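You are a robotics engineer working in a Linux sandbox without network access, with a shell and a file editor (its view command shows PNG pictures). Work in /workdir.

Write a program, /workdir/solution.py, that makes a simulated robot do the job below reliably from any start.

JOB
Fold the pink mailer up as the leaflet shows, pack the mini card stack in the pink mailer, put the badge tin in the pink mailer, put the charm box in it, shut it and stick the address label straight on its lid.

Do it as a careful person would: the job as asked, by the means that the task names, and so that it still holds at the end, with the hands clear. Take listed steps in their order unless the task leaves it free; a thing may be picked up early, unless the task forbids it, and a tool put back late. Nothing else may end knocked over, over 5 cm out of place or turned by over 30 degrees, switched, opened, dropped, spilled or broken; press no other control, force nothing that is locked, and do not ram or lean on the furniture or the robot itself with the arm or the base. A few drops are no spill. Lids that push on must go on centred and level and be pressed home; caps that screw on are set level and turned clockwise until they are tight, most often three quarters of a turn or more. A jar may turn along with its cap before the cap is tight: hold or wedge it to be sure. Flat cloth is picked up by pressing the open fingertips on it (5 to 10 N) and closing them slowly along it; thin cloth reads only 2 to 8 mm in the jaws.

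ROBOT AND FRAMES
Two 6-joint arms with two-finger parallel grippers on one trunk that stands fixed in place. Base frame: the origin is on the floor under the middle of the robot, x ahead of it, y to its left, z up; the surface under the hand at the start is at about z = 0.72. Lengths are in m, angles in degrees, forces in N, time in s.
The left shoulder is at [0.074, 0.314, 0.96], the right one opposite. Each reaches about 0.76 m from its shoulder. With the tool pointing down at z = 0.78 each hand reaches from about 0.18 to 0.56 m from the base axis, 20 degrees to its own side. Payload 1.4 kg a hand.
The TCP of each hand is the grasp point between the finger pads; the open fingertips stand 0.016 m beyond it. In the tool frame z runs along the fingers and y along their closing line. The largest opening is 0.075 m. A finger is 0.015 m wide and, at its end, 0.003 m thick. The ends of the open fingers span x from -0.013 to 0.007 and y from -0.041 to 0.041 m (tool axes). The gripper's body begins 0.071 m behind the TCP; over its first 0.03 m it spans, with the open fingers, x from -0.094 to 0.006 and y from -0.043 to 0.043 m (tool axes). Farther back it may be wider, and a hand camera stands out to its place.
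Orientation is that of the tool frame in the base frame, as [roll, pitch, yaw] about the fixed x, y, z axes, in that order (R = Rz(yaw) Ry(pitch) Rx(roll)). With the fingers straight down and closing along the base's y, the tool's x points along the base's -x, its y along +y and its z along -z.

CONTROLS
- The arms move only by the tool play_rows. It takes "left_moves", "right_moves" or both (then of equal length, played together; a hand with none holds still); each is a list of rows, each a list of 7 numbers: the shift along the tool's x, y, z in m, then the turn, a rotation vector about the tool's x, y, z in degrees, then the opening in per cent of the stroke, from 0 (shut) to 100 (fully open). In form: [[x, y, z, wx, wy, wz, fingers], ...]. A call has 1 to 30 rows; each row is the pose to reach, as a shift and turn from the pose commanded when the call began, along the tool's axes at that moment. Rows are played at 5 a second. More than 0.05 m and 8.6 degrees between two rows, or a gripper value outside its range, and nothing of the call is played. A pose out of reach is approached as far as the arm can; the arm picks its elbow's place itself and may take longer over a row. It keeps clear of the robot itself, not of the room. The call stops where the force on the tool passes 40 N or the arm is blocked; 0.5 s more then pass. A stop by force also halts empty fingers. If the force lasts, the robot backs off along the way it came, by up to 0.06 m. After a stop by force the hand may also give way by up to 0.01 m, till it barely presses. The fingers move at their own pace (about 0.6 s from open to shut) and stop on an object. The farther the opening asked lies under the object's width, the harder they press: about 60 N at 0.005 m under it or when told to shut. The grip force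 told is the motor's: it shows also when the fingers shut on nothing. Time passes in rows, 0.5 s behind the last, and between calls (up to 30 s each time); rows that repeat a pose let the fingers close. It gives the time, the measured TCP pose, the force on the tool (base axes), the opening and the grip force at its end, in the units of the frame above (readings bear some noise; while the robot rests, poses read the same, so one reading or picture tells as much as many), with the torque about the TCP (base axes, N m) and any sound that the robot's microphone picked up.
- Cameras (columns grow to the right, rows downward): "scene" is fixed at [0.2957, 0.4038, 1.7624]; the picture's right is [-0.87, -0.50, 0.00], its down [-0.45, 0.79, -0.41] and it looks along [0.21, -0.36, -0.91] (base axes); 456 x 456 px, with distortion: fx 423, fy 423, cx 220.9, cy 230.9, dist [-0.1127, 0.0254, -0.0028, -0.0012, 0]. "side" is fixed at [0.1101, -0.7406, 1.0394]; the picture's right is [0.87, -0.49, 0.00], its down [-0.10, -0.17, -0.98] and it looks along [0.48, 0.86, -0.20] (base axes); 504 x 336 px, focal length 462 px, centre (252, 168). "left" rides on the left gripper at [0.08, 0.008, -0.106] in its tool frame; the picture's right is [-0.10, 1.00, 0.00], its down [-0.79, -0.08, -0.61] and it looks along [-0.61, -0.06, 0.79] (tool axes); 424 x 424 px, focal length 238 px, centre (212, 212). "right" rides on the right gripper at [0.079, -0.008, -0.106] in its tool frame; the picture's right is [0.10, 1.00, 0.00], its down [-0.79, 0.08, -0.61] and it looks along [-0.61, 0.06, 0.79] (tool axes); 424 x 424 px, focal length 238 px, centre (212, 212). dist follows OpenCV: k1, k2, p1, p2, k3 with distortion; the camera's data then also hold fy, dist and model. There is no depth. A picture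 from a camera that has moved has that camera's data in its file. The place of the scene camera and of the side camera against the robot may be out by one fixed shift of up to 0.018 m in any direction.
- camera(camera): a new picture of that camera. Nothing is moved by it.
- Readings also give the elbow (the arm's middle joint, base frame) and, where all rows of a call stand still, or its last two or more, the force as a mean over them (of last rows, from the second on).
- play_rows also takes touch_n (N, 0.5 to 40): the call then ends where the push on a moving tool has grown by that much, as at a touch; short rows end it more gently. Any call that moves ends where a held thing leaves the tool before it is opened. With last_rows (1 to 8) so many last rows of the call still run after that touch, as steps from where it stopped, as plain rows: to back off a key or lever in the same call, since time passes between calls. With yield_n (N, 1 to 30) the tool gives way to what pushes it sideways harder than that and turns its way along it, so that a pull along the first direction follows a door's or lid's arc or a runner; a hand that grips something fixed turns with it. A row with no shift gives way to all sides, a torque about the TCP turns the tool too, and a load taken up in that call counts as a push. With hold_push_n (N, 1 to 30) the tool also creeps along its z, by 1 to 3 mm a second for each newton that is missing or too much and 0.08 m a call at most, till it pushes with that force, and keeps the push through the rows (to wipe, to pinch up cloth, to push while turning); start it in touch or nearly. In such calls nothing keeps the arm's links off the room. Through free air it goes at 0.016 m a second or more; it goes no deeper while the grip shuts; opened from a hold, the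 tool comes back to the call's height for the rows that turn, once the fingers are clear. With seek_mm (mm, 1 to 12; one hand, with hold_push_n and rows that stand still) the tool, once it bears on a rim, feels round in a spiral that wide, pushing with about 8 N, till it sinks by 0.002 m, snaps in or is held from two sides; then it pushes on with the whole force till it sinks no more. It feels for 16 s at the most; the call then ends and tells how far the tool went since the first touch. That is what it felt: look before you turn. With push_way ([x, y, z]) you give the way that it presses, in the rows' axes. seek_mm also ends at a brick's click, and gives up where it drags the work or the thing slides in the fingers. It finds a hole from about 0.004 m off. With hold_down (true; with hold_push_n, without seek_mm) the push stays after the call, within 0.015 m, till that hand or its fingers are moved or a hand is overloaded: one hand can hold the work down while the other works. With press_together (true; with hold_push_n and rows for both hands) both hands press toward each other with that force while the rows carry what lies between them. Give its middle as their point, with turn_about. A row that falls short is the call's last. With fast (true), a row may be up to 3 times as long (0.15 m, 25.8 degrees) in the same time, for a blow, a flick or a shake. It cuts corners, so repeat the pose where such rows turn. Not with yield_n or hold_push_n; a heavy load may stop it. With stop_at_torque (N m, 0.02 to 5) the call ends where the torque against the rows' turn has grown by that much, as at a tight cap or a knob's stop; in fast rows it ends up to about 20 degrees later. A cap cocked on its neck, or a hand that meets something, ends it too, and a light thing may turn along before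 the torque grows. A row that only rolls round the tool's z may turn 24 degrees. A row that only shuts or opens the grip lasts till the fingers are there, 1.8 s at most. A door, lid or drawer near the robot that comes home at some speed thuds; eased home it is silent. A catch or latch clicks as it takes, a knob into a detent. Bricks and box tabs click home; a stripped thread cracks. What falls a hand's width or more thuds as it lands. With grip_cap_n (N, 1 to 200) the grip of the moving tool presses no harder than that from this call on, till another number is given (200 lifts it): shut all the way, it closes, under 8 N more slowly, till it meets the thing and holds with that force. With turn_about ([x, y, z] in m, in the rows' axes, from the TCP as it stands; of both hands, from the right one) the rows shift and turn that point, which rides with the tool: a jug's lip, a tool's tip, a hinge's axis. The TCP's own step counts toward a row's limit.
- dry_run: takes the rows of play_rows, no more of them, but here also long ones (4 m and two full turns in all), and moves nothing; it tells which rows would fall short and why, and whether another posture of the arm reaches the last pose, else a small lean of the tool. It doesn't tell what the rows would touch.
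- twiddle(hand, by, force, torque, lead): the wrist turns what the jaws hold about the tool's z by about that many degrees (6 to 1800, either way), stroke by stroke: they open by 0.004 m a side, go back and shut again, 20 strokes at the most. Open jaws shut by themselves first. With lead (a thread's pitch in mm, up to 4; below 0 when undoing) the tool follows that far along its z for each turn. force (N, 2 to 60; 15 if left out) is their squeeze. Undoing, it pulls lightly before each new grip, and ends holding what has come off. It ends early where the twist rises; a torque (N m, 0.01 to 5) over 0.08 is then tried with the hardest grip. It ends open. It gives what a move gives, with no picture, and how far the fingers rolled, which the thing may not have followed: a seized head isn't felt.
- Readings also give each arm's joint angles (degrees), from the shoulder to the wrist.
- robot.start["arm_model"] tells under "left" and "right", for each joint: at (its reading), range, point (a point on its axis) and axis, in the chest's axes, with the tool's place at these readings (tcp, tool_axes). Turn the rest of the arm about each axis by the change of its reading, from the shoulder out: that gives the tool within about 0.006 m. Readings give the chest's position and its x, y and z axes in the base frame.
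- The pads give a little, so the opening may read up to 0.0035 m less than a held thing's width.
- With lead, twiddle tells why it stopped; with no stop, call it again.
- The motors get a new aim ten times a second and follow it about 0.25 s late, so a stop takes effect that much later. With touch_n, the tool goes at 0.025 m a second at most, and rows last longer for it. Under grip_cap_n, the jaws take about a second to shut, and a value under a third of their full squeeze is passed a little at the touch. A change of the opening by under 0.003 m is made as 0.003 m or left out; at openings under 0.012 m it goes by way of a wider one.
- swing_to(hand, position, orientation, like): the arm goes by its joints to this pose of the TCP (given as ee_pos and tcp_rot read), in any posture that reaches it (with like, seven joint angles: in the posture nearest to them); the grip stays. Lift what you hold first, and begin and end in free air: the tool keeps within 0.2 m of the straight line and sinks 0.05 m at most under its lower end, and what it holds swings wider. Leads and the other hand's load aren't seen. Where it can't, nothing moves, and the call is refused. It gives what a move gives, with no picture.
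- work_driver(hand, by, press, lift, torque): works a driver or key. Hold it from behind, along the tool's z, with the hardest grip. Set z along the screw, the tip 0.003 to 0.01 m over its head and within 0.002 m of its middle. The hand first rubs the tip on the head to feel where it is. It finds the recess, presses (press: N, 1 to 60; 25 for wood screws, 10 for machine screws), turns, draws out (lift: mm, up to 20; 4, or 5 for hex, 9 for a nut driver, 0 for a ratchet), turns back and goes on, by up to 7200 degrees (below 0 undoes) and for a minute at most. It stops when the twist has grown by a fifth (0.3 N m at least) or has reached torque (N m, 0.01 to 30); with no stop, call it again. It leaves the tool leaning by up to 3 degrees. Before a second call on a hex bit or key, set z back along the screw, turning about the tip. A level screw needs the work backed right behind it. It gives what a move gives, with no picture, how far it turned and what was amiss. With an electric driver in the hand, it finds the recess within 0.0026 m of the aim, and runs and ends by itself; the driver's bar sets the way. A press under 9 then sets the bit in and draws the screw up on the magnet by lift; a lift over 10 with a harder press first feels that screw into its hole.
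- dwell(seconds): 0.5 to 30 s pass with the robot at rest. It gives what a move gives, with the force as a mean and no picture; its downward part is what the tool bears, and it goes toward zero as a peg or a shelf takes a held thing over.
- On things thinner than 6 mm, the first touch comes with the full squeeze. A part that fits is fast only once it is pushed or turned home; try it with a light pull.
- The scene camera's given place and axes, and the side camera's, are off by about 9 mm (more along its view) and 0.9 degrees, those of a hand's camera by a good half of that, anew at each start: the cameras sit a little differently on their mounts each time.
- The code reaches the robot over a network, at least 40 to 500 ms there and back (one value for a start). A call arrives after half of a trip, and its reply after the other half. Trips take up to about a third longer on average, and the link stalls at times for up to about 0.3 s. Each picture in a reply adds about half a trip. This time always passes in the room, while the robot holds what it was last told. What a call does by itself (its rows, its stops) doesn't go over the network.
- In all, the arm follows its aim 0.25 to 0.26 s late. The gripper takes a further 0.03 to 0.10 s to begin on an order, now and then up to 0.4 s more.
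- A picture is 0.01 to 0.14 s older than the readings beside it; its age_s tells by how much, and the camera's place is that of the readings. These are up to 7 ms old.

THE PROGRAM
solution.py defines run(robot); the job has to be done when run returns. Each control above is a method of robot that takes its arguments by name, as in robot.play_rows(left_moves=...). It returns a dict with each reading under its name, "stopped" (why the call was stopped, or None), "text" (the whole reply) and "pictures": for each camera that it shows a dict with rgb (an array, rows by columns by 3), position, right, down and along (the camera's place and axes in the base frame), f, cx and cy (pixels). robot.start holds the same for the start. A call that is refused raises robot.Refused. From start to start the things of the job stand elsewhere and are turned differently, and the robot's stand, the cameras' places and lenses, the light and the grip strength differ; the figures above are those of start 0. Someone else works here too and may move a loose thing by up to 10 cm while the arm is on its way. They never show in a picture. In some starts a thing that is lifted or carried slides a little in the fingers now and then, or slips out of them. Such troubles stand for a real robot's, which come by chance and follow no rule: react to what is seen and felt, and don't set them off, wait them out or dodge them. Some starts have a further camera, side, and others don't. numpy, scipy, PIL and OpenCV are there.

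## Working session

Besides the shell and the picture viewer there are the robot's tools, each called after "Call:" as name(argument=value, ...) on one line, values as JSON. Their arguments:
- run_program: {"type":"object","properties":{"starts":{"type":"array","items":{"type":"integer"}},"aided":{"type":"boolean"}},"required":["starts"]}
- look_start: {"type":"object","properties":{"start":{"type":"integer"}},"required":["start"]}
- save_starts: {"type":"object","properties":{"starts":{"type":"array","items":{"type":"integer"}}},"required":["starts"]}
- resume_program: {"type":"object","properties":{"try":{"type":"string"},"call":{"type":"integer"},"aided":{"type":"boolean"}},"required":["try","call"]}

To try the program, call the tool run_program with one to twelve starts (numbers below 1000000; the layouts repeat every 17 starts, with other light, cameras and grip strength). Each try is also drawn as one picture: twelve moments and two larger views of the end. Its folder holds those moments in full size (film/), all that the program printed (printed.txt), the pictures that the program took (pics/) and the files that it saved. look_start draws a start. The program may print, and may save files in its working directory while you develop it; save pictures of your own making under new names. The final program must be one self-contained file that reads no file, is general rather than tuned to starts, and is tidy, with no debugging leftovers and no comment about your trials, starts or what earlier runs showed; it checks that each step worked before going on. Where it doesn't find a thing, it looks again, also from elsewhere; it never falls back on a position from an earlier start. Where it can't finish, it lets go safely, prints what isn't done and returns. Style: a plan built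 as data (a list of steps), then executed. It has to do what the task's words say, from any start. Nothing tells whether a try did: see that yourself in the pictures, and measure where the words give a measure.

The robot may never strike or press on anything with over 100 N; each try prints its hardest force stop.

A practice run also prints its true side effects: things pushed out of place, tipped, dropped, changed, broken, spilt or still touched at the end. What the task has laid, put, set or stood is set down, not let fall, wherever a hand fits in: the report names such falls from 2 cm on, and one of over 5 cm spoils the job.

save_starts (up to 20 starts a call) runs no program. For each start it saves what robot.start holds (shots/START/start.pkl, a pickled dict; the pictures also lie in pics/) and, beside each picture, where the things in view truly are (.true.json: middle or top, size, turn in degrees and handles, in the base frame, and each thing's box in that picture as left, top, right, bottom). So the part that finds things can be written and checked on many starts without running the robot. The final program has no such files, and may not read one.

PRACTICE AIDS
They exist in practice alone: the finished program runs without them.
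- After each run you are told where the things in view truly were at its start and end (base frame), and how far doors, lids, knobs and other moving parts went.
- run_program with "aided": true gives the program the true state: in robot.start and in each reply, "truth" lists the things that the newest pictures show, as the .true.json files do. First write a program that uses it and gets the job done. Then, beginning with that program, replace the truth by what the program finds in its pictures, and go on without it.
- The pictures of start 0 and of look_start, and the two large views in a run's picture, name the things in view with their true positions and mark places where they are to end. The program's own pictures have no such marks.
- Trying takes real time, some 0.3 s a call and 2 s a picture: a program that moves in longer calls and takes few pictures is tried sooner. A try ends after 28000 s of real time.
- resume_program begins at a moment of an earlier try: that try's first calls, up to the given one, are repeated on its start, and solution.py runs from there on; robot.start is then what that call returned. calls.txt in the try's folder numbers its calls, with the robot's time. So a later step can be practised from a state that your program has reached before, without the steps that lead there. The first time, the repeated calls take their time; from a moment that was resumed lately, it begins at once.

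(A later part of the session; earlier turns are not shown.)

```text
Trouble as I tried to roll the left inner wall in: it has not come out as it should
Trouble as I tried to roll the left inner wall in: a move ended early (stopped in row 5 (left hand): the arm was blocked; the commanded pose is now the measured one)
Trouble as I tried to straighten the back wall: the left hand cannot reach along its way
Trouble as I tried to roll the left inner wall in: it has not come out as it should

start 9: the program ran to its end; ended at 1029 s after 443 calls; force stops 0; side effects: none; picture: runs/050_start9/film.png
truly, at the start (base frame, m): pink mailer middle [0.256, -0.159, 0.721], turned -72.0 degrees; mini card stack middle [0.37, 0.265, 0.734], turned 76.0 degrees; pink mailer inside top [0.26, -0.158, 0.723], turned -72.0 degrees; badge tin middle [0.462, 0.256, 0.734], turned 62.0 degrees; charm box middle [0.538, 0.199, 0.734], turned 67.0 degrees; address label middle [0.37, -0.524, 0.795], turned -60.0 degrees; pink mailer right back ear middle [0.367, -0.236, 0.721], turned to 0.0 degrees (shut 90.0, open 0.0); pink mailer right outer wall middle [0.293, -0.273, 0.721], turned to -0.0 degrees (shut 90.0, open 0.0); pink mailer back wall middle [0.335, -0.133, 0.721], turned to -0.0 degrees (shut 90.0, open 0.0); pink mailer right wall top middle [0.304, -0.306, 0.721], turned to -0.0 degrees (shut 90.0, open 0.0); pink mailer right lid wing middle [0.443, -0.203, 0.721], turned to 0.0 degrees (shut 90.0, open 0.0); pink mailer right inner wall middle [0.314, -0.338, 0.721], turned to -0.0 degrees (shut 90.0, open 0.0); pink mailer lid middle [0.412, -0.108, 0.721], turned to -0.0 degrees (shut 90.0, open 0.0); pink mailer right front ear middle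 [0.211, -0.286, 0.721], turned to -0.0 degrees (shut 90.0, open 0.0); pink mailer front wall middle [0.177, -0.184, 0.721], turned to 0.0 degrees (shut 90.0, open 0.0); pink mailer left back ear middle [0.3, -0.031, 0.721], turned to 0.0 degrees (shut 90.0, open 0.0)
truly, at the end (base frame, m): pink mailer middle [0.376, -0.098, 0.721], turned -80.0 degrees; mini card stack middle [0.37, 0.265, 0.734], turned 76.0 degrees; pink mailer inside top [0.38, -0.097, 0.723], turned -80.0 degrees; badge tin middle [0.462, 0.256, 0.734], turned 62.0 degrees; charm box middle [0.538, 0.199, 0.734], turned 67.0 degrees; address label middle [0.37, -0.524, 0.795], turned -60.0 degrees; label feeder middle [0.408, -0.502, 0.757], turned -60.0 degrees; pink mailer right inner wall middle [0.407, -0.284, 0.723], turned to 0.0 degrees (shut 90.0, open 0.0); pink mailer right wall top middle [0.401, -0.251, 0.722], turned to 0.1 degrees (shut 90.0, open 0.0); pink mailer right front ear middle [0.357, -0.193, 0.754], turned to 75.7 degrees (shut 90.0, open 0.0); pink mailer right outer wall middle [0.396, -0.216, 0.722], turned to 0.6 degrees (shut 90.0, open 0.0); gift project board middle [0.453, 0.227, 0.723], turned 72.0 degrees; pink mailer right lid wing middle [0.485, -0.181, 0.825], turned to -1.0 degrees (shut 90.0, open 0.0); pink mailer right back ear middle [0.427, -0.178, 0.756], turned to 84.2 degrees (shut 90.0, open 0.0)
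truly, parts that move: pink mailer right back ear turns from 90 (shut) to 0 (open) degrees: 0 at the start, -67.3 to 144.4 on the way, 84.2 at the end; pink mailer right outer wall turns from 90 (shut) to 0 (open) degrees: -0 at the start, -0 to 4.2 on the way, 0.6 at the end; pink mailer back wall turns from 90 (shut) to 0 (open) degrees: -0 at the start, -0.1 to 157.7 on the way, 75 at the end; pink mailer right wall top turns from 90 (shut) to 0 (open) degrees: -0 at the start, -0.1 to 0.8 on the way, 0.1 at the end; pink mailer right lid wing turns from 90 (shut) to 0 (open) degrees: 0 at the start, -4.5 to 0.1 on the way, -1 at the end; pink mailer right inner wall turns from 90 (shut) to 0 (open) degrees: -0 at the start, -0 to 0.1 on the way, 0 at the end; pink mailer lid turns from 90 (shut) to 0 (open) degrees: -0 at the start, -33.7 to 13.2 on the way, -16.5 at the end; pink mailer right front ear turns from 90 (shut) to 0 (open) degrees: -0 at the start, -5.4 to 148.7 on the way, 75.7 at the end
Trouble as I tried to raise the left outer wall: it has not come out as it should
Trouble as I tried to raise the left outer wall: it has not come out as it should
Trouble as I tried to raise the left outer wall: it has not come out as it should

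start 16: the program ran to its end; ended at 739 s after 336 calls; force stops 0; side effects: none; picture: runs/050_start16/film.png
truly, at the start (base frame, m): pink mailer middle [0.285, -0.21, 0.721], turned -79.0 degrees; mini card stack middle [0.438, 0.1, 0.734], turned -175.0 degrees; pink mailer inside top [0.289, -0.21, 0.723], turned -79.0 degrees; badge tin middle [0.416, 0.19, 0.734], turned 171.0 degrees; charm box middle [0.445, 0.28, 0.734], turned 176.0 degrees; address label middle [0.376, -0.505, 0.795], turned -78.0 degrees; pink mailer right outer wall middle [0.307, -0.328, 0.721], turned to -0.0 degrees (shut 90.0, open 0.0); pink mailer back wall middle [0.367, -0.195, 0.721], turned to -0.0 degrees (shut 90.0, open 0.0); pink mailer right back ear middle [0.385, -0.301, 0.721], turned to 0.0 degrees (shut 90.0, open 0.0); pink mailer front wall middle [0.204, -0.226, 0.721], turned to 0.0 degrees (shut 90.0, open 0.0); pink mailer right front ear middle [0.225, -0.331, 0.721], turned to -0.0 degrees (shut 90.0, open 0.0); pink mailer right wall top middle [0.314, -0.363, 0.721], turned to -0.0 degrees (shut 90.0, open 0.0); pink mailer right inner wall middle [0.32, -0.396, 0.721], turned to -0.0 degrees (shut 90.0, open 0.0); pink mailer lid middle [0.447, -0.18, 0.721], turned to -0.0 degrees (shut 90.0, open 0.0); pink mailer left outer wall middle [0.263, -0.093, 0.721], turned to -0.0 degrees (shut 90.0, open 0.0); pink mailer left back ear middle [0.345, -0.09, 0.721], turned to 0.0 degrees (shut 90.0, open 0.0)
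truly, at the end (base frame, m): pink mailer middle [0.321, -0.142, 0.721], turned -87.0 degrees; mini card stack middle [0.439, 0.1, 0.734], turned -175.0 degrees; pink mailer inside top [0.325, -0.141, 0.723], turned -87.0 degrees; badge tin middle [0.417, 0.189, 0.734], turned 171.0 degrees; charm box middle [0.445, 0.28, 0.734], turned 176.0 degrees; address label middle [0.376, -0.505, 0.795], turned -78.0 degrees; label feeder middle [0.419, -0.496, 0.757], turned -78.0 degrees; pink mailer right inner wall middle [0.33, -0.33, 0.722], turned to 0.0 degrees (shut 90.0, open 0.0); pink mailer right wall top middle [0.329, -0.296, 0.722], turned to 0.5 degrees (shut 90.0, open 0.0); pink mailer right lid wing middle [0.41, -0.238, 0.83], turned to 0.1 degrees (shut 90.0, open 0.0); pink mailer right front ear middle [0.286, -0.229, 0.757], turned to 88.1 degrees (shut 90.0, open 0.0); pink mailer right outer wall middle [0.327, -0.262, 0.722], turned to 0.3 degrees (shut 90.0, open 0.0); pink mailer right back ear middle [0.364, -0.225, 0.757], turned to 90.1 degrees (shut 90.0, open 0.0); pink mailer front wall middle [0.26, -0.145, 0.751], turned to 71.1 degrees (shut 90.0, open 0.0); pink mailer lid middle [0.405, -0.138, 0.83], turned to -0.9 degrees (shut 90.0, open 0.0); pink mailer tuck flap middle [0.44, -0.136, 0.897], turned to -28.6 degrees (shut 90.0, open 0.0)
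truly, parts that move: pink mailer right outer wall turns from 90 (shut) to 0 (open) degrees: -0 at the start, -0.2 to 5.1 on the way, 0.3 at the end; pink mailer back wall turns from 90 (shut) to 0 (open) degrees: -0 at the start, -0.1 to 146.1 on the way, 73.7 at the end; pink mailer right back ear turns from 90 (shut) to 0 (open) degrees: 0 at the start, -26.9 to 151.8 on the way, 90.1 at the end; pink mailer front wall turns from 90 (shut) to 0 (open) degrees: 0 at the start, 0 to 134.9 on the way, 71.1 at the end; pink mailer right front ear turns from 90 (shut) to 0 (open) degrees: -0 at the start, -0.8 to 151 on the way, 88.1 at the end; pink mailer right wall top turns from 90 (shut) to 0 (open) degrees: -0 at the start, -0.1 to 1.5 on the way, 0.5 at the end; pink mailer right inner wall turns from 90 (shut) to 0 (open) degrees: -0 at the start, -0 to 0.1 on the way, 0 at the end; pink mailer lid turns from 90 (shut) to 0 (open) degrees: -0 at the start, -12.9 to 16.1 on the way, -0.9 at the end
Trouble as I tried to loosen the front wall: a move fell short
Trouble as I tried to fold the left front ear in: the arms cannot get at the work
Trouble as I tried to fold the left front ear in: the arms cannot get at the work
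Trouble as I tried to fold the left front ear in: the arms cannot get at the work

start 18: the program ran to its end; ended at 1397 s after 636 calls; force stops 0; side effects: none; picture: runs/050_start18/film.png
truly, at the start (base frame, m): pink mailer middle [0.466, -0.103, 0.721], turned -82.0 degrees; mini card stack middle [0.611, 0.164, 0.734], turned -114.0 degrees; pink mailer inside top [0.47, -0.102, 0.723], turned -82.0 degrees; badge tin middle [0.522, 0.188, 0.734], turned -128.0 degrees; charm box middle [0.456, 0.257, 0.734], turned -123.0 degrees; address label middle [0.518, -0.432, 0.795], turned -119.0 degrees; pink mailer front wall middle [0.384, -0.114, 0.721], turned to 0.0 degrees (shut 90.0, open 0.0); pink mailer right front ear middle [0.399, -0.22, 0.721], turned to -0.0 degrees (shut 90.0, open 0.0); pink mailer left front ear middle [0.371, -0.007, 0.721], turned to -0.0 degrees (shut 90.0, open 0.0); pink mailer right outer wall middle [0.482, -0.222, 0.721], turned to -0.0 degrees (shut 90.0, open 0.0); pink mailer left outer wall middle [0.45, 0.016, 0.721], turned to -0.0 degrees (shut 90.0, open 0.0); pink mailer right wall top middle [0.486, -0.256, 0.721], turned to -0.0 degrees (shut 90.0, open 0.0); pink mailer left wall top middle [0.445, 0.051, 0.721], turned to -0.0 degrees (shut 90.0, open 0.0); pink mailer right inner wall middle [0.491, -0.29, 0.721], turned to -0.0 degrees (shut 90.0, open 0.0); pink mailer back wall middle [0.548, -0.092, 0.721], turned to -0.0 degrees (shut 90.0, open 0.0); pink mailer left inner wall middle [0.441, 0.084, 0.721], turned to -0.0 degrees (shut 90.0, open 0.0)
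truly, at the end (base frame, m): pink mailer middle [0.375, -0.07, 0.721], turned -87.0 degrees; mini card stack middle [0.611, 0.164, 0.734], turned -114.0 degrees; pink mailer inside top [0.379, -0.069, 0.723], turned -87.0 degrees; badge tin middle [0.522, 0.188, 0.734], turned -128.0 degrees; charm box middle [0.456, 0.257, 0.734], turned -123.0 degrees; address label middle [0.518, -0.432, 0.795], turned -119.0 degrees; label feeder middle [0.557, -0.453, 0.757], turned -119.0 degrees; pink mailer right inner wall middle [0.385, -0.258, 0.723], turned to -0.1 degrees (shut 90.0, open 0.0); pink mailer right wall top middle [0.383, -0.224, 0.722], turned to 0.2 degrees (shut 90.0, open 0.0); pink mailer right lid wing middle [0.439, -0.166, 0.834], turned to -0.8 degrees (shut 90.0, open 0.0); pink mailer right front ear middle [0.348, -0.163, 0.752], turned to 72.3 degrees (shut 90.0, open 0.0); pink mailer right outer wall middle [0.381, -0.19, 0.722], turned to 0.6 degrees (shut 90.0, open 0.0); pink mailer right back ear middle [0.41, -0.152, 0.753], turned to 91.8 degrees (shut 90.0, open 0.0)
truly, parts that move: pink mailer front wall turns from 90 (shut) to 0 (open) degrees: 0 at the start, 0 to 136.7 on the way, 87.8 at the end; pink mailer right front ear turns from 90 (shut) to 0 (open) degrees: -0 at the start, -3.9 to 148.9 on the way, 72.3 at the end; pink mailer left front ear turns from 90 (shut) to 0 (open) degrees: -0 at the start, -3.9 to 159.1 on the way, 89.5 at the end; pink mailer right outer wall turns from 90 (shut) to 0 (open) degrees: -0 at the start, -0 to 2.8 on the way, 0.6 at the end; pink mailer left outer wall turns from 90 (shut) to 0 (open) degrees: -0 at the start, -0.7 to 90.5 on the way, 89.7 at the end; pink mailer right wall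 top turns from 90 (shut) to 0 (open) degrees: -0 at the start, -0.1 to 0.6 on the way, 0.2 at the end; pink mailer left wall top turns from 90 (shut) to 0 (open) degrees: -0 at the start, -0.2 to 99 on the way, 76.4 at the end; pink mailer right inner wall turns from 90 (shut) to 0 (open) degrees: -0 at the start, -0.1 to -0 on the way, -0.1 at the end
Trouble as I tried to crease the front wall: it has not come out as it should
Trouble as I tried to crease the front wall: it has not come out as it should
Trouble as I tried to raise the left outer wall: it has not come out as it should
Trouble as I tried to roll the left inner wall in: it has not come out as it should
Trouble as I tried to roll the left inner wall in: a move ended early (stopped in row 3 (left hand): the held thing left the tool; the commanded pose is now the measured one)
Trouble as I tried to roll the left inner wall in: it has not come out as it should

start 6: the program ran to its end; ended at 1264 s after 576 calls; force stops 0; side effects: none; picture: runs/050_start6/film.png
truly, at the start (base frame, m): pink mailer middle [0.379, 0.035, 0.721], turned -98.0 degrees; mini card stack middle [0.535, 0.41, 0.734], turned 20.0 degrees; pink mailer inside top [0.383, 0.034, 0.723], turned -98.0 degrees; badge tin middle [0.579, 0.329, 0.734], turned 6.0 degrees; charm box middle [0.576, 0.234, 0.734], turned 11.0 degrees; address label middle [0.458, -0.385, 0.795], turned -66.0 degrees; pink mailer right front ear middle [0.284, -0.061, 0.721], turned to -0.0 degrees (shut 90.0, open 0.0); pink mailer front wall middle [0.297, 0.046, 0.721], turned to 0.0 degrees (shut 90.0, open 0.0); pink mailer right outer wall middle [0.363, -0.084, 0.721], turned to -0.0 degrees (shut 90.0, open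 0.0); pink mailer right wall top middle [0.358, -0.118, 0.721], turned to -0.0 degrees (shut 90.0, open 0.0); pink mailer right inner wall middle [0.354, -0.152, 0.721], turned to -0.0 degrees (shut 90.0, open 0.0); pink mailer right back ear middle [0.445, -0.082, 0.721], turned to 0.0 degrees (shut 90.0, open 0.0); pink mailer back wall middle [0.461, 0.024, 0.721], turned to -0.0 degrees (shut 90.0, open 0.0); pink mailer left front ear middle [0.312, 0.152, 0.721], turned to -0.0 degrees (shut 90.0, open 0.0); pink mailer left outer wall middle [0.395, 0.154, 0.721], turned to -0.0 degrees (shut 90.0, open 0.0); pink mailer right lid wing middle [0.528, -0.086, 0.721], turned to 0.0 degrees (shut 90.0, open 0.0)
truly, at the end (base frame, m): pink mailer middle [0.419, -0.044, 0.721], turned -85.0 degrees; mini card stack middle [0.535, 0.41, 0.734], turned 20.0 degrees; pink mailer inside top [0.423, -0.044, 0.723], turned -85.0 degrees; badge tin middle [0.579, 0.329, 0.734], turned 6.0 degrees; charm box middle [0.576, 0.234, 0.734], turned 11.0 degrees; address label middle [0.458, -0.385, 0.795], turned -66.0 degrees; label feeder middle [0.498, -0.367, 0.757], turned -66.0 degrees; gift project board middle [0.551, 0.32, 0.723], turned 16.0 degrees; pink mailer right inner wall middle [0.437, -0.232, 0.723], turned to -0.1 degrees (shut 90.0, open 0.0); pink mailer right wall top middle [0.433, -0.199, 0.722], turned to 0.2 degrees (shut 90.0, open 0.0)
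truly, parts that move: pink mailer right front ear turns from 90 (shut) to 0 (open) degrees: -0 at the start, -7.4 to 156.1 on the way, 90.6 at the end; pink mailer front wall turns from 90 (shut) to 0 (open) degrees: 0 at the start, 0 to 138.5 on the way, 82.8 at the end; pink mailer right outer wall turns from 90 (shut) to 0 (open) degrees: -0 at the start, -0 to 3.2 on the way, 0.6 at the end; pink mailer right wall top turns from 90 (shut) to 0 (open) degrees: -0 at the start, -0 to 0.5 on the way, 0.2 at the end; pink mailer right inner wall turns from 90 (shut) to 0 (open) degrees: -0 at the start, -0.1 to -0 on the way, -0.1 at the end; pink mailer right back ear turns from 90 (shut) to 0 (open) degrees: 0 at the start, -26.3 to 152.1 on the way, 89.2 at the end; pink mailer back wall turns from 90 (shut) to 0 (open) degrees: -0 at the start, -0.1 to 145.9 on the way, 85.1 at the end; pink mailer left front ear turns from 90 (shut) to 0 (open) degrees: -0 at the start, -7.4 to 155.6 on the way, 89.1 at the end
Trouble as I tried to roll the left inner wall in: it has not come out as it should
Trouble as I tried to roll the left inner wall in: it has not come out as it should
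Trouble as I tried to straighten the back wall: the mailer has moved
Trouble as I tried to roll the left inner wall in: it has not come out as it should

start 8: the program ran to its end; ended at 1074 s after 493 calls; force stops 0; side effects: gift board was pushed out of place; picture: runs/050_start8/film.png
truly, at the start (base frame, m): pink mailer middle [0.42, -0.17, 0.721], turned -105.0 degrees; mini card stack middle [0.36, 0.145, 0.734], turned 112.0 degrees; pink mailer inside top [0.423, -0.171, 0.723], turned -105.0 degrees; badge tin middle [0.44, 0.191, 0.734], turned 98.0 degrees; charm box middle [0.534, 0.19, 0.734], turned 103.0 degrees; address label middle [0.456, -0.515, 0.795], turned -55.0 degrees; pink mailer front wall middle [0.34, -0.148, 0.721], turned to 0.0 degrees (shut 90.0, open 0.0); pink mailer right front ear middle [0.313, -0.253, 0.721], turned to -0.0 degrees (shut 90.0, open 0.0); pink mailer right outer wall middle [0.389, -0.286, 0.721], turned to -0.0 degrees (shut 90.0, open 0.0); pink mailer right wall top middle [0.38, -0.319, 0.721], turned to -0.0 degrees (shut 90.0, open 0.0); pink mailer left front ear middle [0.368, -0.045, 0.721], turned to -0.0 degrees (shut 90.0, open 0.0); pink mailer back wall middle [0.5, -0.191, 0.721], turned to -0.0 degrees (shut 90.0, open 0.0); pink mailer right inner wall middle [0.371, -0.352, 0.721], turned to -0.0 degrees (shut 90.0, open 0.0); pink mailer right back ear middle [0.471, -0.295, 0.721], turned to 0.0 degrees (shut 90.0, open 0.0); pink mailer left outer wall middle [0.45, -0.054, 0.721], turned to -0.0 degrees (shut 90.0, open 0.0); pink mailer left wall top middle [0.459, -0.02, 0.721], turned to -0.0 degrees (shut 90.0, open 0.0)
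truly, at the end (base frame, m): pink mailer middle [0.4, -0.195, 0.721], turned -95.0 degrees; mini card stack middle [0.482, 0.152, 0.734], turned 133.0 degrees; pink mailer inside top [0.404, -0.195, 0.723], turned -95.0 degrees; badge tin middle [0.538, 0.224, 0.734], turned 118.0 degrees; charm box middle [0.627, 0.255, 0.734], turned 122.0 degrees; address label middle [0.456, -0.515, 0.795], turned -55.0 degrees; pink mailer right inner wall middle [0.382, -0.383, 0.723], turned to -0.0 degrees (shut 90.0, open 0.0); label feeder middle [0.492, -0.49, 0.757], turned -55.0 degrees; pink mailer right wall top middle [0.385, -0.349, 0.722], turned to 0.4 degrees (shut 90.0, open 0.0); pink mailer right front ear middle [0.356, -0.284, 0.754], turned to 70.0 degrees (shut 90.0, open 0.0); pink mailer right lid wing middle [0.478, -0.303, 0.828], turned to 0.2 degrees (shut 90.0, open 0.0); pink mailer right outer wall middle [0.388, -0.314, 0.722], turned to 0.6 degrees (shut 90.0, open 0.0); pink mailer right back ear middle [0.431, -0.282, 0.757], turned to 91.4 degrees (shut 90.0, open 0.0); pink mailer front wall middle [0.344, -0.189, 0.752], turned to 81.3 degrees (shut 90.0, open 0.0); pink mailer tuck flap middle [0.513, -0.206, 0.902], turned to 0.2 degrees (shut 90.0, open 0.0); pink mailer lid middle [0.487, -0.203, 0.828], turned to -1.4 degrees (shut 90.0, open 0.0)
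truly, parts that move: pink mailer front wall turns from 90 (shut) to 0 (open) degrees: 0 at the start, 0 to 138.2 on the way, 81.3 at the end; pink mailer right front ear turns from 90 (shut) to 0 (open) degrees: -0 at the start, -6.8 to 147.6 on the way, 70 at the end; pink mailer right outer wall turns from 90 (shut) to 0 (open) degrees: -0 at the start, -0 to 3.2 on the way, 0.6 at the end; pink mailer right wall top turns from 90 (shut) to 0 (open) degrees: -0 at the start, -0.1 to 1.7 on the way, 0.4 at the end; pink mailer left front ear turns from 90 (shut) to 0 (open) degrees: -0 at the start, -6.8 to 156.2 on the way, 92.3 at the end; pink mailer back wall turns from 90 (shut) to 0 (open) degrees: -0 at the start, -0.1 to 146.9 on the way, 71.7 at the end; pink mailer right inner wall turns from 90 (shut) to 0 (open) degrees: -0 at the start, -0 to 0.1 on the way, -0 at the end; pink mailer right back ear turns from 90 (shut) to 0 (open) degrees: 0 at the start, -27.9 to 155.1 on the way, 91.4 at the end
Trouble as I tried to raise the left outer wall: it has not come out as it should
Trouble as I tried to raise the left outer wall: it has not come out as it should
Trouble as I tried to raise the left outer wall: it has not come out as it should

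start 13: the program ran to its end; ended at 1321 s after 578 calls; force stops 0; side effects: none; picture: runs/050_start13/film.png
truly, at the start (base frame, m): pink mailer middle [0.333, -0.207, 0.721], turned -116.0 degrees; mini card stack middle [0.4, 0.168, 0.734], turned 100.0 degrees; pink mailer inside top [0.337, -0.208, 0.723], turned -116.0 degrees; badge tin middle [0.488, 0.197, 0.734], turned 86.0 degrees; charm box middle [0.58, 0.176, 0.734], turned 91.0 degrees; address label middle [0.439, -0.551, 0.795], turned -80.0 degrees; pink mailer right back ear middle [0.358, -0.339, 0.721], turned to 0.0 degrees (shut 90.0, open 0.0); pink mailer back wall middle [0.408, -0.244, 0.721], turned to -0.0 degrees (shut 90.0, open 0.0); pink mailer right outer wall middle [0.28, -0.314, 0.721], turned to -0.0 degrees (shut 90.0, open 0.0); pink mailer right wall top middle [0.264, -0.345, 0.721], turned to -0.0 degrees (shut 90.0, open 0.0); pink mailer right lid wing middle [0.436, -0.369, 0.721], turned to 0.0 degrees (shut 90.0, open 0.0); pink mailer lid middle [0.481, -0.28, 0.721], turned to -0.0 degrees (shut 90.0, open 0.0); pink mailer right front ear middle [0.212, -0.267, 0.721], turned to -0.0 degrees (shut 90.0, open 0.0); pink mailer right inner wall middle [0.249, -0.376, 0.721], turned to -0.0 degrees (shut 90.0, open 0.0); pink mailer front wall middle [0.259, -0.17, 0.721], turned to 0.0 degrees (shut 90.0, open 0.0); pink mailer left back ear middle [0.454, -0.147, 0.721], turned to 0.0 degrees (shut 90.0, open 0.0)
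truly, at the end (base frame, m): pink mailer middle [0.38, -0.185, 0.721], turned -80.0 degrees; mini card stack middle [0.442, 0.167, 0.734], turned 107.0 degrees; pink mailer inside top [0.384, -0.185, 0.723], turned -80.0 degrees; badge tin middle [0.525, 0.206, 0.734], turned 93.0 degrees; charm box middle [0.62, 0.196, 0.734], turned 97.0 degrees; address label middle [0.439, -0.551, 0.795], turned -80.0 degrees; label feeder middle [0.482, -0.543, 0.757], turned -80.0 degrees; pink mailer right inner wall middle [0.414, -0.371, 0.723], turned to 0.0 degrees (shut 90.0, open 0.0); pink mailer right wall top middle [0.408, -0.338, 0.722], turned to 0.4 degrees (shut 90.0, open 0.0); pink mailer right front ear middle [0.362, -0.273, 0.754], turned to 94.5 degrees (shut 90.0, open 0.0); pink mailer right lid wing middle [0.461, -0.272, 0.834], turned to 0.1 degrees (shut 90.0, open 0.0); pink mailer right outer wall middle [0.401, -0.303, 0.722], turned to 0.5 degrees (shut 90.0, open 0.0); pink mailer right back ear middle [0.426, -0.262, 0.753], turned to 91.8 degrees (shut 90.0, open 0.0); pink mailer front wall middle [0.325, -0.195, 0.752], turned to 82.2 degrees (shut 90.0, open 0.0); pink mailer tuck flap middle [0.454, -0.172, 0.911], turned to 0.2 degrees (shut 90.0, open 0.0); pink mailer lid middle [0.443, -0.174, 0.834], turned to -2.9 degrees (shut 90.0, open 0.0)
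truly, parts that move: pink mailer right back ear turns from 90 (shut) to 0 (open) degrees: 0 at the start, -27.9 to 155 on the way, 91.8 at the end; pink mailer back wall turns from 90 (shut) to 0 (open) degrees: -0 at the start, -0.1 to 146.9 on the way, 84.8 at the end; pink mailer right outer wall turns from 90 (shut) to 0 (open) degrees: -0 at the start, -0 to 2.9 on the way, 0.5 at the end; pink mailer right wall top turns from 90 (shut) to 0 (open) degrees: -0 at the start, -0 to 0.8 on the way, 0.4 at the end; pink mailer right lid wing turns from 90 (shut) to 0 (open) degrees: 0 at the start, 0 to 0.2 on the way, 0.1 at the end; pink mailer lid turns from 90 (shut) to 0 (open) degrees: -0 at the start, -15.3 to 13.9 on the way, -2.9 at the end; pink mailer right front ear turns from 90 (shut) to 0 (open) degrees: -0 at the start, -5.7 to 159.2 on the way, 94.5 at the end; pink mailer right inner wall turns from 90 (shut) to 0 (open) degrees: -0 at the start, -0.1 to -0 on the way, 0 at the end
Trouble as I tried to fold the right back ear in: the right hand cannot reach along its way
Trouble as I tried to roll the left inner wall in: a move ended early (stopped in row 2 (left hand): the held thing left the tool; the commanded pose is now the measured one)
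Trouble as I tried to roll the left inner wall in: it has not come out as it should
Trouble as I tried to straighten the back wall: the left hand cannot reach along its way
Trouble as I tried to roll the left inner wall in: a move ended early (stopped in row 3 (left hand): the held thing left the tool; the commanded pose is now the measured one)

start 12: the program ran to its end; ended at 1057 s after 568 calls; force stops 2, the hardest at 40 N; side effects: none; picture: runs/050_start12/film.png
truly, at the start (base frame, m): pink mailer middle [0.273, -0.031, 0.721], turned -65.0 degrees; mini card stack middle [0.356, 0.334, 0.734], turned 82.0 degrees; pink mailer inside top [0.277, -0.03, 0.723], turned -65.0 degrees; badge tin middle [0.448, 0.336, 0.734], turned 68.0 degrees; charm box middle [0.53, 0.288, 0.734], turned 73.0 degrees; address label middle [0.388, -0.345, 0.795], turned -98.0 degrees; pink mailer front wall middle [0.198, -0.066, 0.721], turned to 0.0 degrees (shut 90.0, open 0.0); pink mailer back wall middle [0.349, 0.003, 0.721], turned to -0.0 degrees (shut 90.0, open 0.0); pink mailer right outer wall middle [0.323, -0.14, 0.721], turned to -0.0 degrees (shut 90.0, open 0.0); pink mailer right front ear middle [0.244, -0.163, 0.721], turned to -0.0 degrees (shut 90.0, open 0.0); pink mailer right back ear middle [0.392, -0.095, 0.721], turned to 0.0 degrees (shut 90.0, open 0.0); pink mailer right wall top middle [0.338, -0.172, 0.721], turned to -0.0 degrees (shut 90.0, open 0.0); pink mailer left outer wall middle [0.223, 0.078, 0.721], turned to -0.0 degrees (shut 90.0, open 0.0); pink mailer left front ear middle [0.154, 0.032, 0.721], turned to -0.0 degrees (shut 90.0, open 0.0); pink mailer left back ear middle [0.302, 0.1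, 0.721], turned to 0.0 degrees (shut 90.0, open 0.0); pink mailer right inner wall middle [0.352, -0.203, 0.721], turned to -0.0 degrees (shut 90.0, open 0.0)
truly, at the end (base frame, m): pink mailer middle [0.418, -0.031, 0.721], turned -82.0 degrees; mini card stack middle [0.356, 0.334, 0.734], turned 82.0 degrees; pink mailer inside top [0.422, -0.031, 0.723], turned -82.0 degrees; badge tin middle [0.448, 0.336, 0.734], turned 68.0 degrees; charm box middle [0.53, 0.288, 0.734], turned 73.0 degrees; address label middle [0.388, -0.345, 0.795], turned -98.0 degrees; label feeder middle [0.431, -0.352, 0.757], turned -98.0 degrees; gift project board middle [0.442, 0.306, 0.723], turned 78.0 degrees; pink mailer right inner wall middle [0.444, -0.218, 0.722], turned to -0.1 degrees (shut 90.0, open 0.0); pink mailer right wall top middle [0.439, -0.185, 0.722], turned to 0.4 degrees (shut 90.0, open 0.0)
truly, parts that move: pink mailer front wall turns from 90 (shut) to 0 (open) degrees: 0 at the start, 0 to 138 on the way, 82.4 at the end; pink mailer back wall turns from 90 (shut) to 0 (open) degrees: -0 at the start, -0.1 to 152.1 on the way, 87.3 at the end; pink mailer right outer wall turns from 90 (shut) to 0 (open) degrees: -0 at the start, -0 to 3 on the way, 0.1 at the end; pink mailer right front ear turns from 90 (shut) to 0 (open) degrees: -0 at the start, -6.5 to 156.4 on the way, 91.2 at the end; pink mailer right back ear turns from 90 (shut) to 0 (open) degrees: 0 at the start, -48.7 to 144.2 on the way, 85.1 at the end; pink mailer right wall top turns from 90 (shut) to 0 (open) degrees: -0 at the start, -0.1 to 0.7 on the way, 0.4 at the end; pink mailer left outer wall turns from 90 (shut) to 0 (open) degrees: -0 at the start, -0 to 90.6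 on the way, 51.9 at the end; pink mailer left front ear turns from 90 (shut) to 0 (open) degrees: -0 at the start, -6.5 to 158.3 on the way, 93.9 at the end
Trouble as I tried to roll the left inner wall in: it has not come out as it should
Trouble as I tried to roll the left inner wall in: a move ended early (stopped in row 4 (left hand): the force on the tool passed its limit at 40 N (the readings are from after the stop); the commanded pose is now the measured one)
Trouble as I tried to roll the left inner wall in: a move ended early (stopped in row 4 (left hand): the force on the tool passed its limit at 40 N (the readings are from after the stop); the commanded pose is now the measured one)

start 14: the program ran to its end; ended at 1137 s after 546 calls; force stops 0; side effects: none; picture: runs/050_start14/film.png
truly, at the start (base frame, m): pink mailer middle [0.421, -0.03, 0.721], turned -114.0 degrees; mini card stack middle [0.392, 0.455, 0.734], turned 1.0 degrees; pink mailer inside top [0.425, -0.032, 0.723], turned -114.0 degrees; badge tin middle [0.407, 0.364, 0.734], turned -13.0 degrees; charm box middle [0.372, 0.276, 0.734], turned -8.0 degrees; address label middle [0.516, -0.315, 0.795], turned -88.0 degrees; pink mailer left front ear middle [0.39, 0.101, 0.721], turned to -0.0 degrees (shut 90.0, open 0.0); pink mailer front wall middle [0.345, 0.003, 0.721], turned to 0.0 degrees (shut 90.0, open 0.0); pink mailer left outer wall middle [0.47, 0.079, 0.721], turned to -0.0 degrees (shut 90.0, open 0.0); pink mailer left wall top middle [0.484, 0.111, 0.721], turned to -0.0 degrees (shut 90.0, open 0.0); pink mailer left inner wall middle [0.497, 0.142, 0.721], turned to -0.0 degrees (shut 90.0, open 0.0); pink mailer right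 inner wall middle [0.345, -0.203, 0.721], turned to -0.0 degrees (shut 90.0, open 0.0); gift project board middle [0.377, 0.366, 0.723], turned -3.0 degrees; pink mailer right wall top middle [0.359, -0.172, 0.721], turned to -0.0 degrees (shut 90.0, open 0.0); label feeder middle [0.56, -0.313, 0.757], turned -88.0 degrees; pink mailer right front ear middle [0.303, -0.096, 0.721], turned to -0.0 degrees (shut 90.0, open 0.0)
truly, at the end (base frame, m): pink mailer middle [0.344, -0.062, 0.721], turned -84.0 degrees; mini card stack middle [0.392, 0.455, 0.734], turned 1.0 degrees; pink mailer inside top [0.348, -0.062, 0.723], turned -84.0 degrees; badge tin middle [0.407, 0.364, 0.734], turned -13.0 degrees; charm box middle [0.372, 0.276, 0.734], turned -8.0 degrees; address label middle [0.516, -0.315, 0.795], turned -88.0 degrees; gift project board middle [0.377, 0.366, 0.723], turned -3.0 degrees; pink mailer right inner wall middle [0.364, -0.25, 0.722], turned to -0.0 degrees (shut 90.0, open 0.0); pink mailer right wall top middle [0.361, -0.216, 0.722], turned to 0.4 degrees (shut 90.0, open 0.0); pink mailer right lid wing middle [0.417, -0.155, 0.834], turned to -0.9 degrees (shut 90.0, open 0.0); label feeder middle [0.56, -0.313, 0.757], turned -88.0 degrees; pink mailer right outer wall middle [0.357, -0.181, 0.722], turned to 0.1 degrees (shut 90.0, open 0.0); pink mailer right front ear middle [0.32, -0.148, 0.754], turned to 94.2 degrees (shut 90.0, open 0.0); pink mailer right back ear middle [0.383, -0.143, 0.753], turned to 91.8 degrees (shut 90.0, open 0.0)
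truly, parts that move: pink mailer left front ear turns from 90 (shut) to 0 (open) degrees: -0 at the start, -8.6 to 157.3 on the way, 90 at the end; pink mailer front wall turns from 90 (shut) to 0 (open) degrees: 0 at the start, 0 to 139.1 on the way, 83.2 at the end; pink mailer left outer wall turns from 90 (shut) to 0 (open) degrees: -0 at the start, -0 to 91.2 on the way, 52.3 at the end; pink mailer left wall top turns from 90 (shut) to 0 (open) degrees: -0 at the start, -0.1 to 99.2 on the way, 57.9 at the end; pink mailer left inner wall turns from 90 (shut) to 0 (open) degrees: -0 at the start, -0.1 to 71.7 on the way, 39.9 at the end; pink mailer right inner wall turns from 90 (shut) to 0 (open) degrees: -0 at the start, -0 to -0 on the way, -0 at the end; pink mailer right wall top turns from 90 (shut) to 0 (open) degrees: -0 at the start, -0 to 0.9 on the way, 0.4 at the end; pink mailer right front ear turns from 90 (shut) to 0 (open) degrees: -0 at the start, -8.6 to 162.7 on the way, 94.2 at the end
Trouble as I tried to roll the left inner wall in: it has not come out as it should
Trouble as I tried to roll the left inner wall in: a move ended early (stopped in row 3 (left hand): the held thing left the tool; the commanded pose is now the measured one)
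Trouble as I tried to roll the left inner wall in: a move fell short

start 15: the program ran to its end; ended at 839 s after 484 calls; force stops 0; side effects: none; picture: runs/050_start15/film.png
truly, at the start (base frame, m): pink mailer middle [0.407, -0.016, 0.721], turned -105.0 degrees; mini card stack middle [0.285, 0.364, 0.734], turned 99.0 degrees; pink mailer inside top [0.411, -0.017, 0.723], turned -105.0 degrees; badge tin middle [0.373, 0.392, 0.734], turned 85.0 degrees; charm box middle [0.466, 0.37, 0.734], turned 90.0 degrees; address label middle [0.425, -0.42, 0.795], turned -100.0 degrees; label feeder middle [0.468, -0.427, 0.757], turned -100.0 degrees; gift project board middle [0.376, 0.362, 0.723], turned 95.0 degrees; pink mailer left front ear middle [0.356, 0.109, 0.721], turned to -0.0 degrees (shut 90.0, open 0.0); pink mailer left inner wall middle [0.456, 0.166, 0.721], turned to -0.0 degrees (shut 90.0, open 0.0); pink mailer right inner wall middle [0.358, -0.198, 0.721], turned to -0.0 degrees (shut 90.0, open 0.0); pink mailer left wall top middle [0.447, 0.133, 0.721], turned to -0.0 degrees (shut 90.0, open 0.0); pink mailer left outer wall middle [0.438, 0.1, 0.721], turned to -0.0 degrees (shut 90.0, open 0.0); pink mailer right wall top middle [0.367, -0.166, 0.721], turned to -0.0 degrees (shut 90.0, open 0.0); pink mailer front wall middle [0.327, 0.005, 0.721], turned to 0.0 degrees (shut 90.0, open 0.0); pink mailer right outer wall middle [0.376, -0.132, 0.721], turned to -0.0 degrees (shut 90.0, open 0.0)
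truly, at the end (base frame, m): pink mailer middle [0.457, -0.053, 0.722], turned -18.0 degrees; mini card stack middle [0.285, 0.364, 0.734], turned 99.0 degrees; pink mailer inside top [0.459, -0.049, 0.723], turned -18.0 degrees; badge tin middle [0.373, 0.392, 0.734], turned 85.0 degrees; charm box middle [0.466, 0.37, 0.734], turned 90.0 degrees; address label middle [0.425, -0.42, 0.795], turned -100.0 degrees; gift project board middle [0.376, 0.362, 0.723], turned 95.0 degrees; label feeder middle [0.468, -0.427, 0.757], turned -100.0 degrees
truly, parts that move: pink mailer left front ear turns from 90 (shut) to 0 (open) degrees: -0 at the start, -0 to 0.5 on the way, 0.5 at the end; pink mailer left inner wall turns from 90 (shut) to 0 (open) degrees: -0 at the start, -0.1 to -0 on the way, -0.1 at the end; pink mailer right inner wall turns from 90 (shut) to 0 (open) degrees: -0 at the start, -0.1 to -0 on the way, -0 at the end; pink mailer left wall top turns from 90 (shut) to 0 (open) degrees: -0 at the start, -0 to 0.7 on the way, 0.7 at the end; pink mailer left outer wall turns from 90 (shut) to 0 (open) degrees: -0 at the start, -0 to 0.3 on the way, 0.1 at the end; pink mailer right wall top turns from 90 (shut) to 0 (open) degrees: -0 at the start, -0.1 to 0.6 on the way, 0.4 at the end; pink mailer front wall turns from 90 (shut) to 0 (open) degrees: 0 at the start, 0 to 97 on the way, 54.3 at the end; pink mailer right outer wall turns from 90 (shut) to 0 (open) degrees: -0 at the start, -0.2 to 2.8 on the way, -0.2 at the end
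Trouble as I tried to loosen the front wall: it has not come out as it should
Trouble as I tried to loosen the front wall: it has not come out as it should
Trouble as I tried to crease the front wall: it has not come out as it should
Trouble as I tried to crease the front wall: it has not come out as it should
Trouble as I tried to crease the front wall: it has not come out as it should
```

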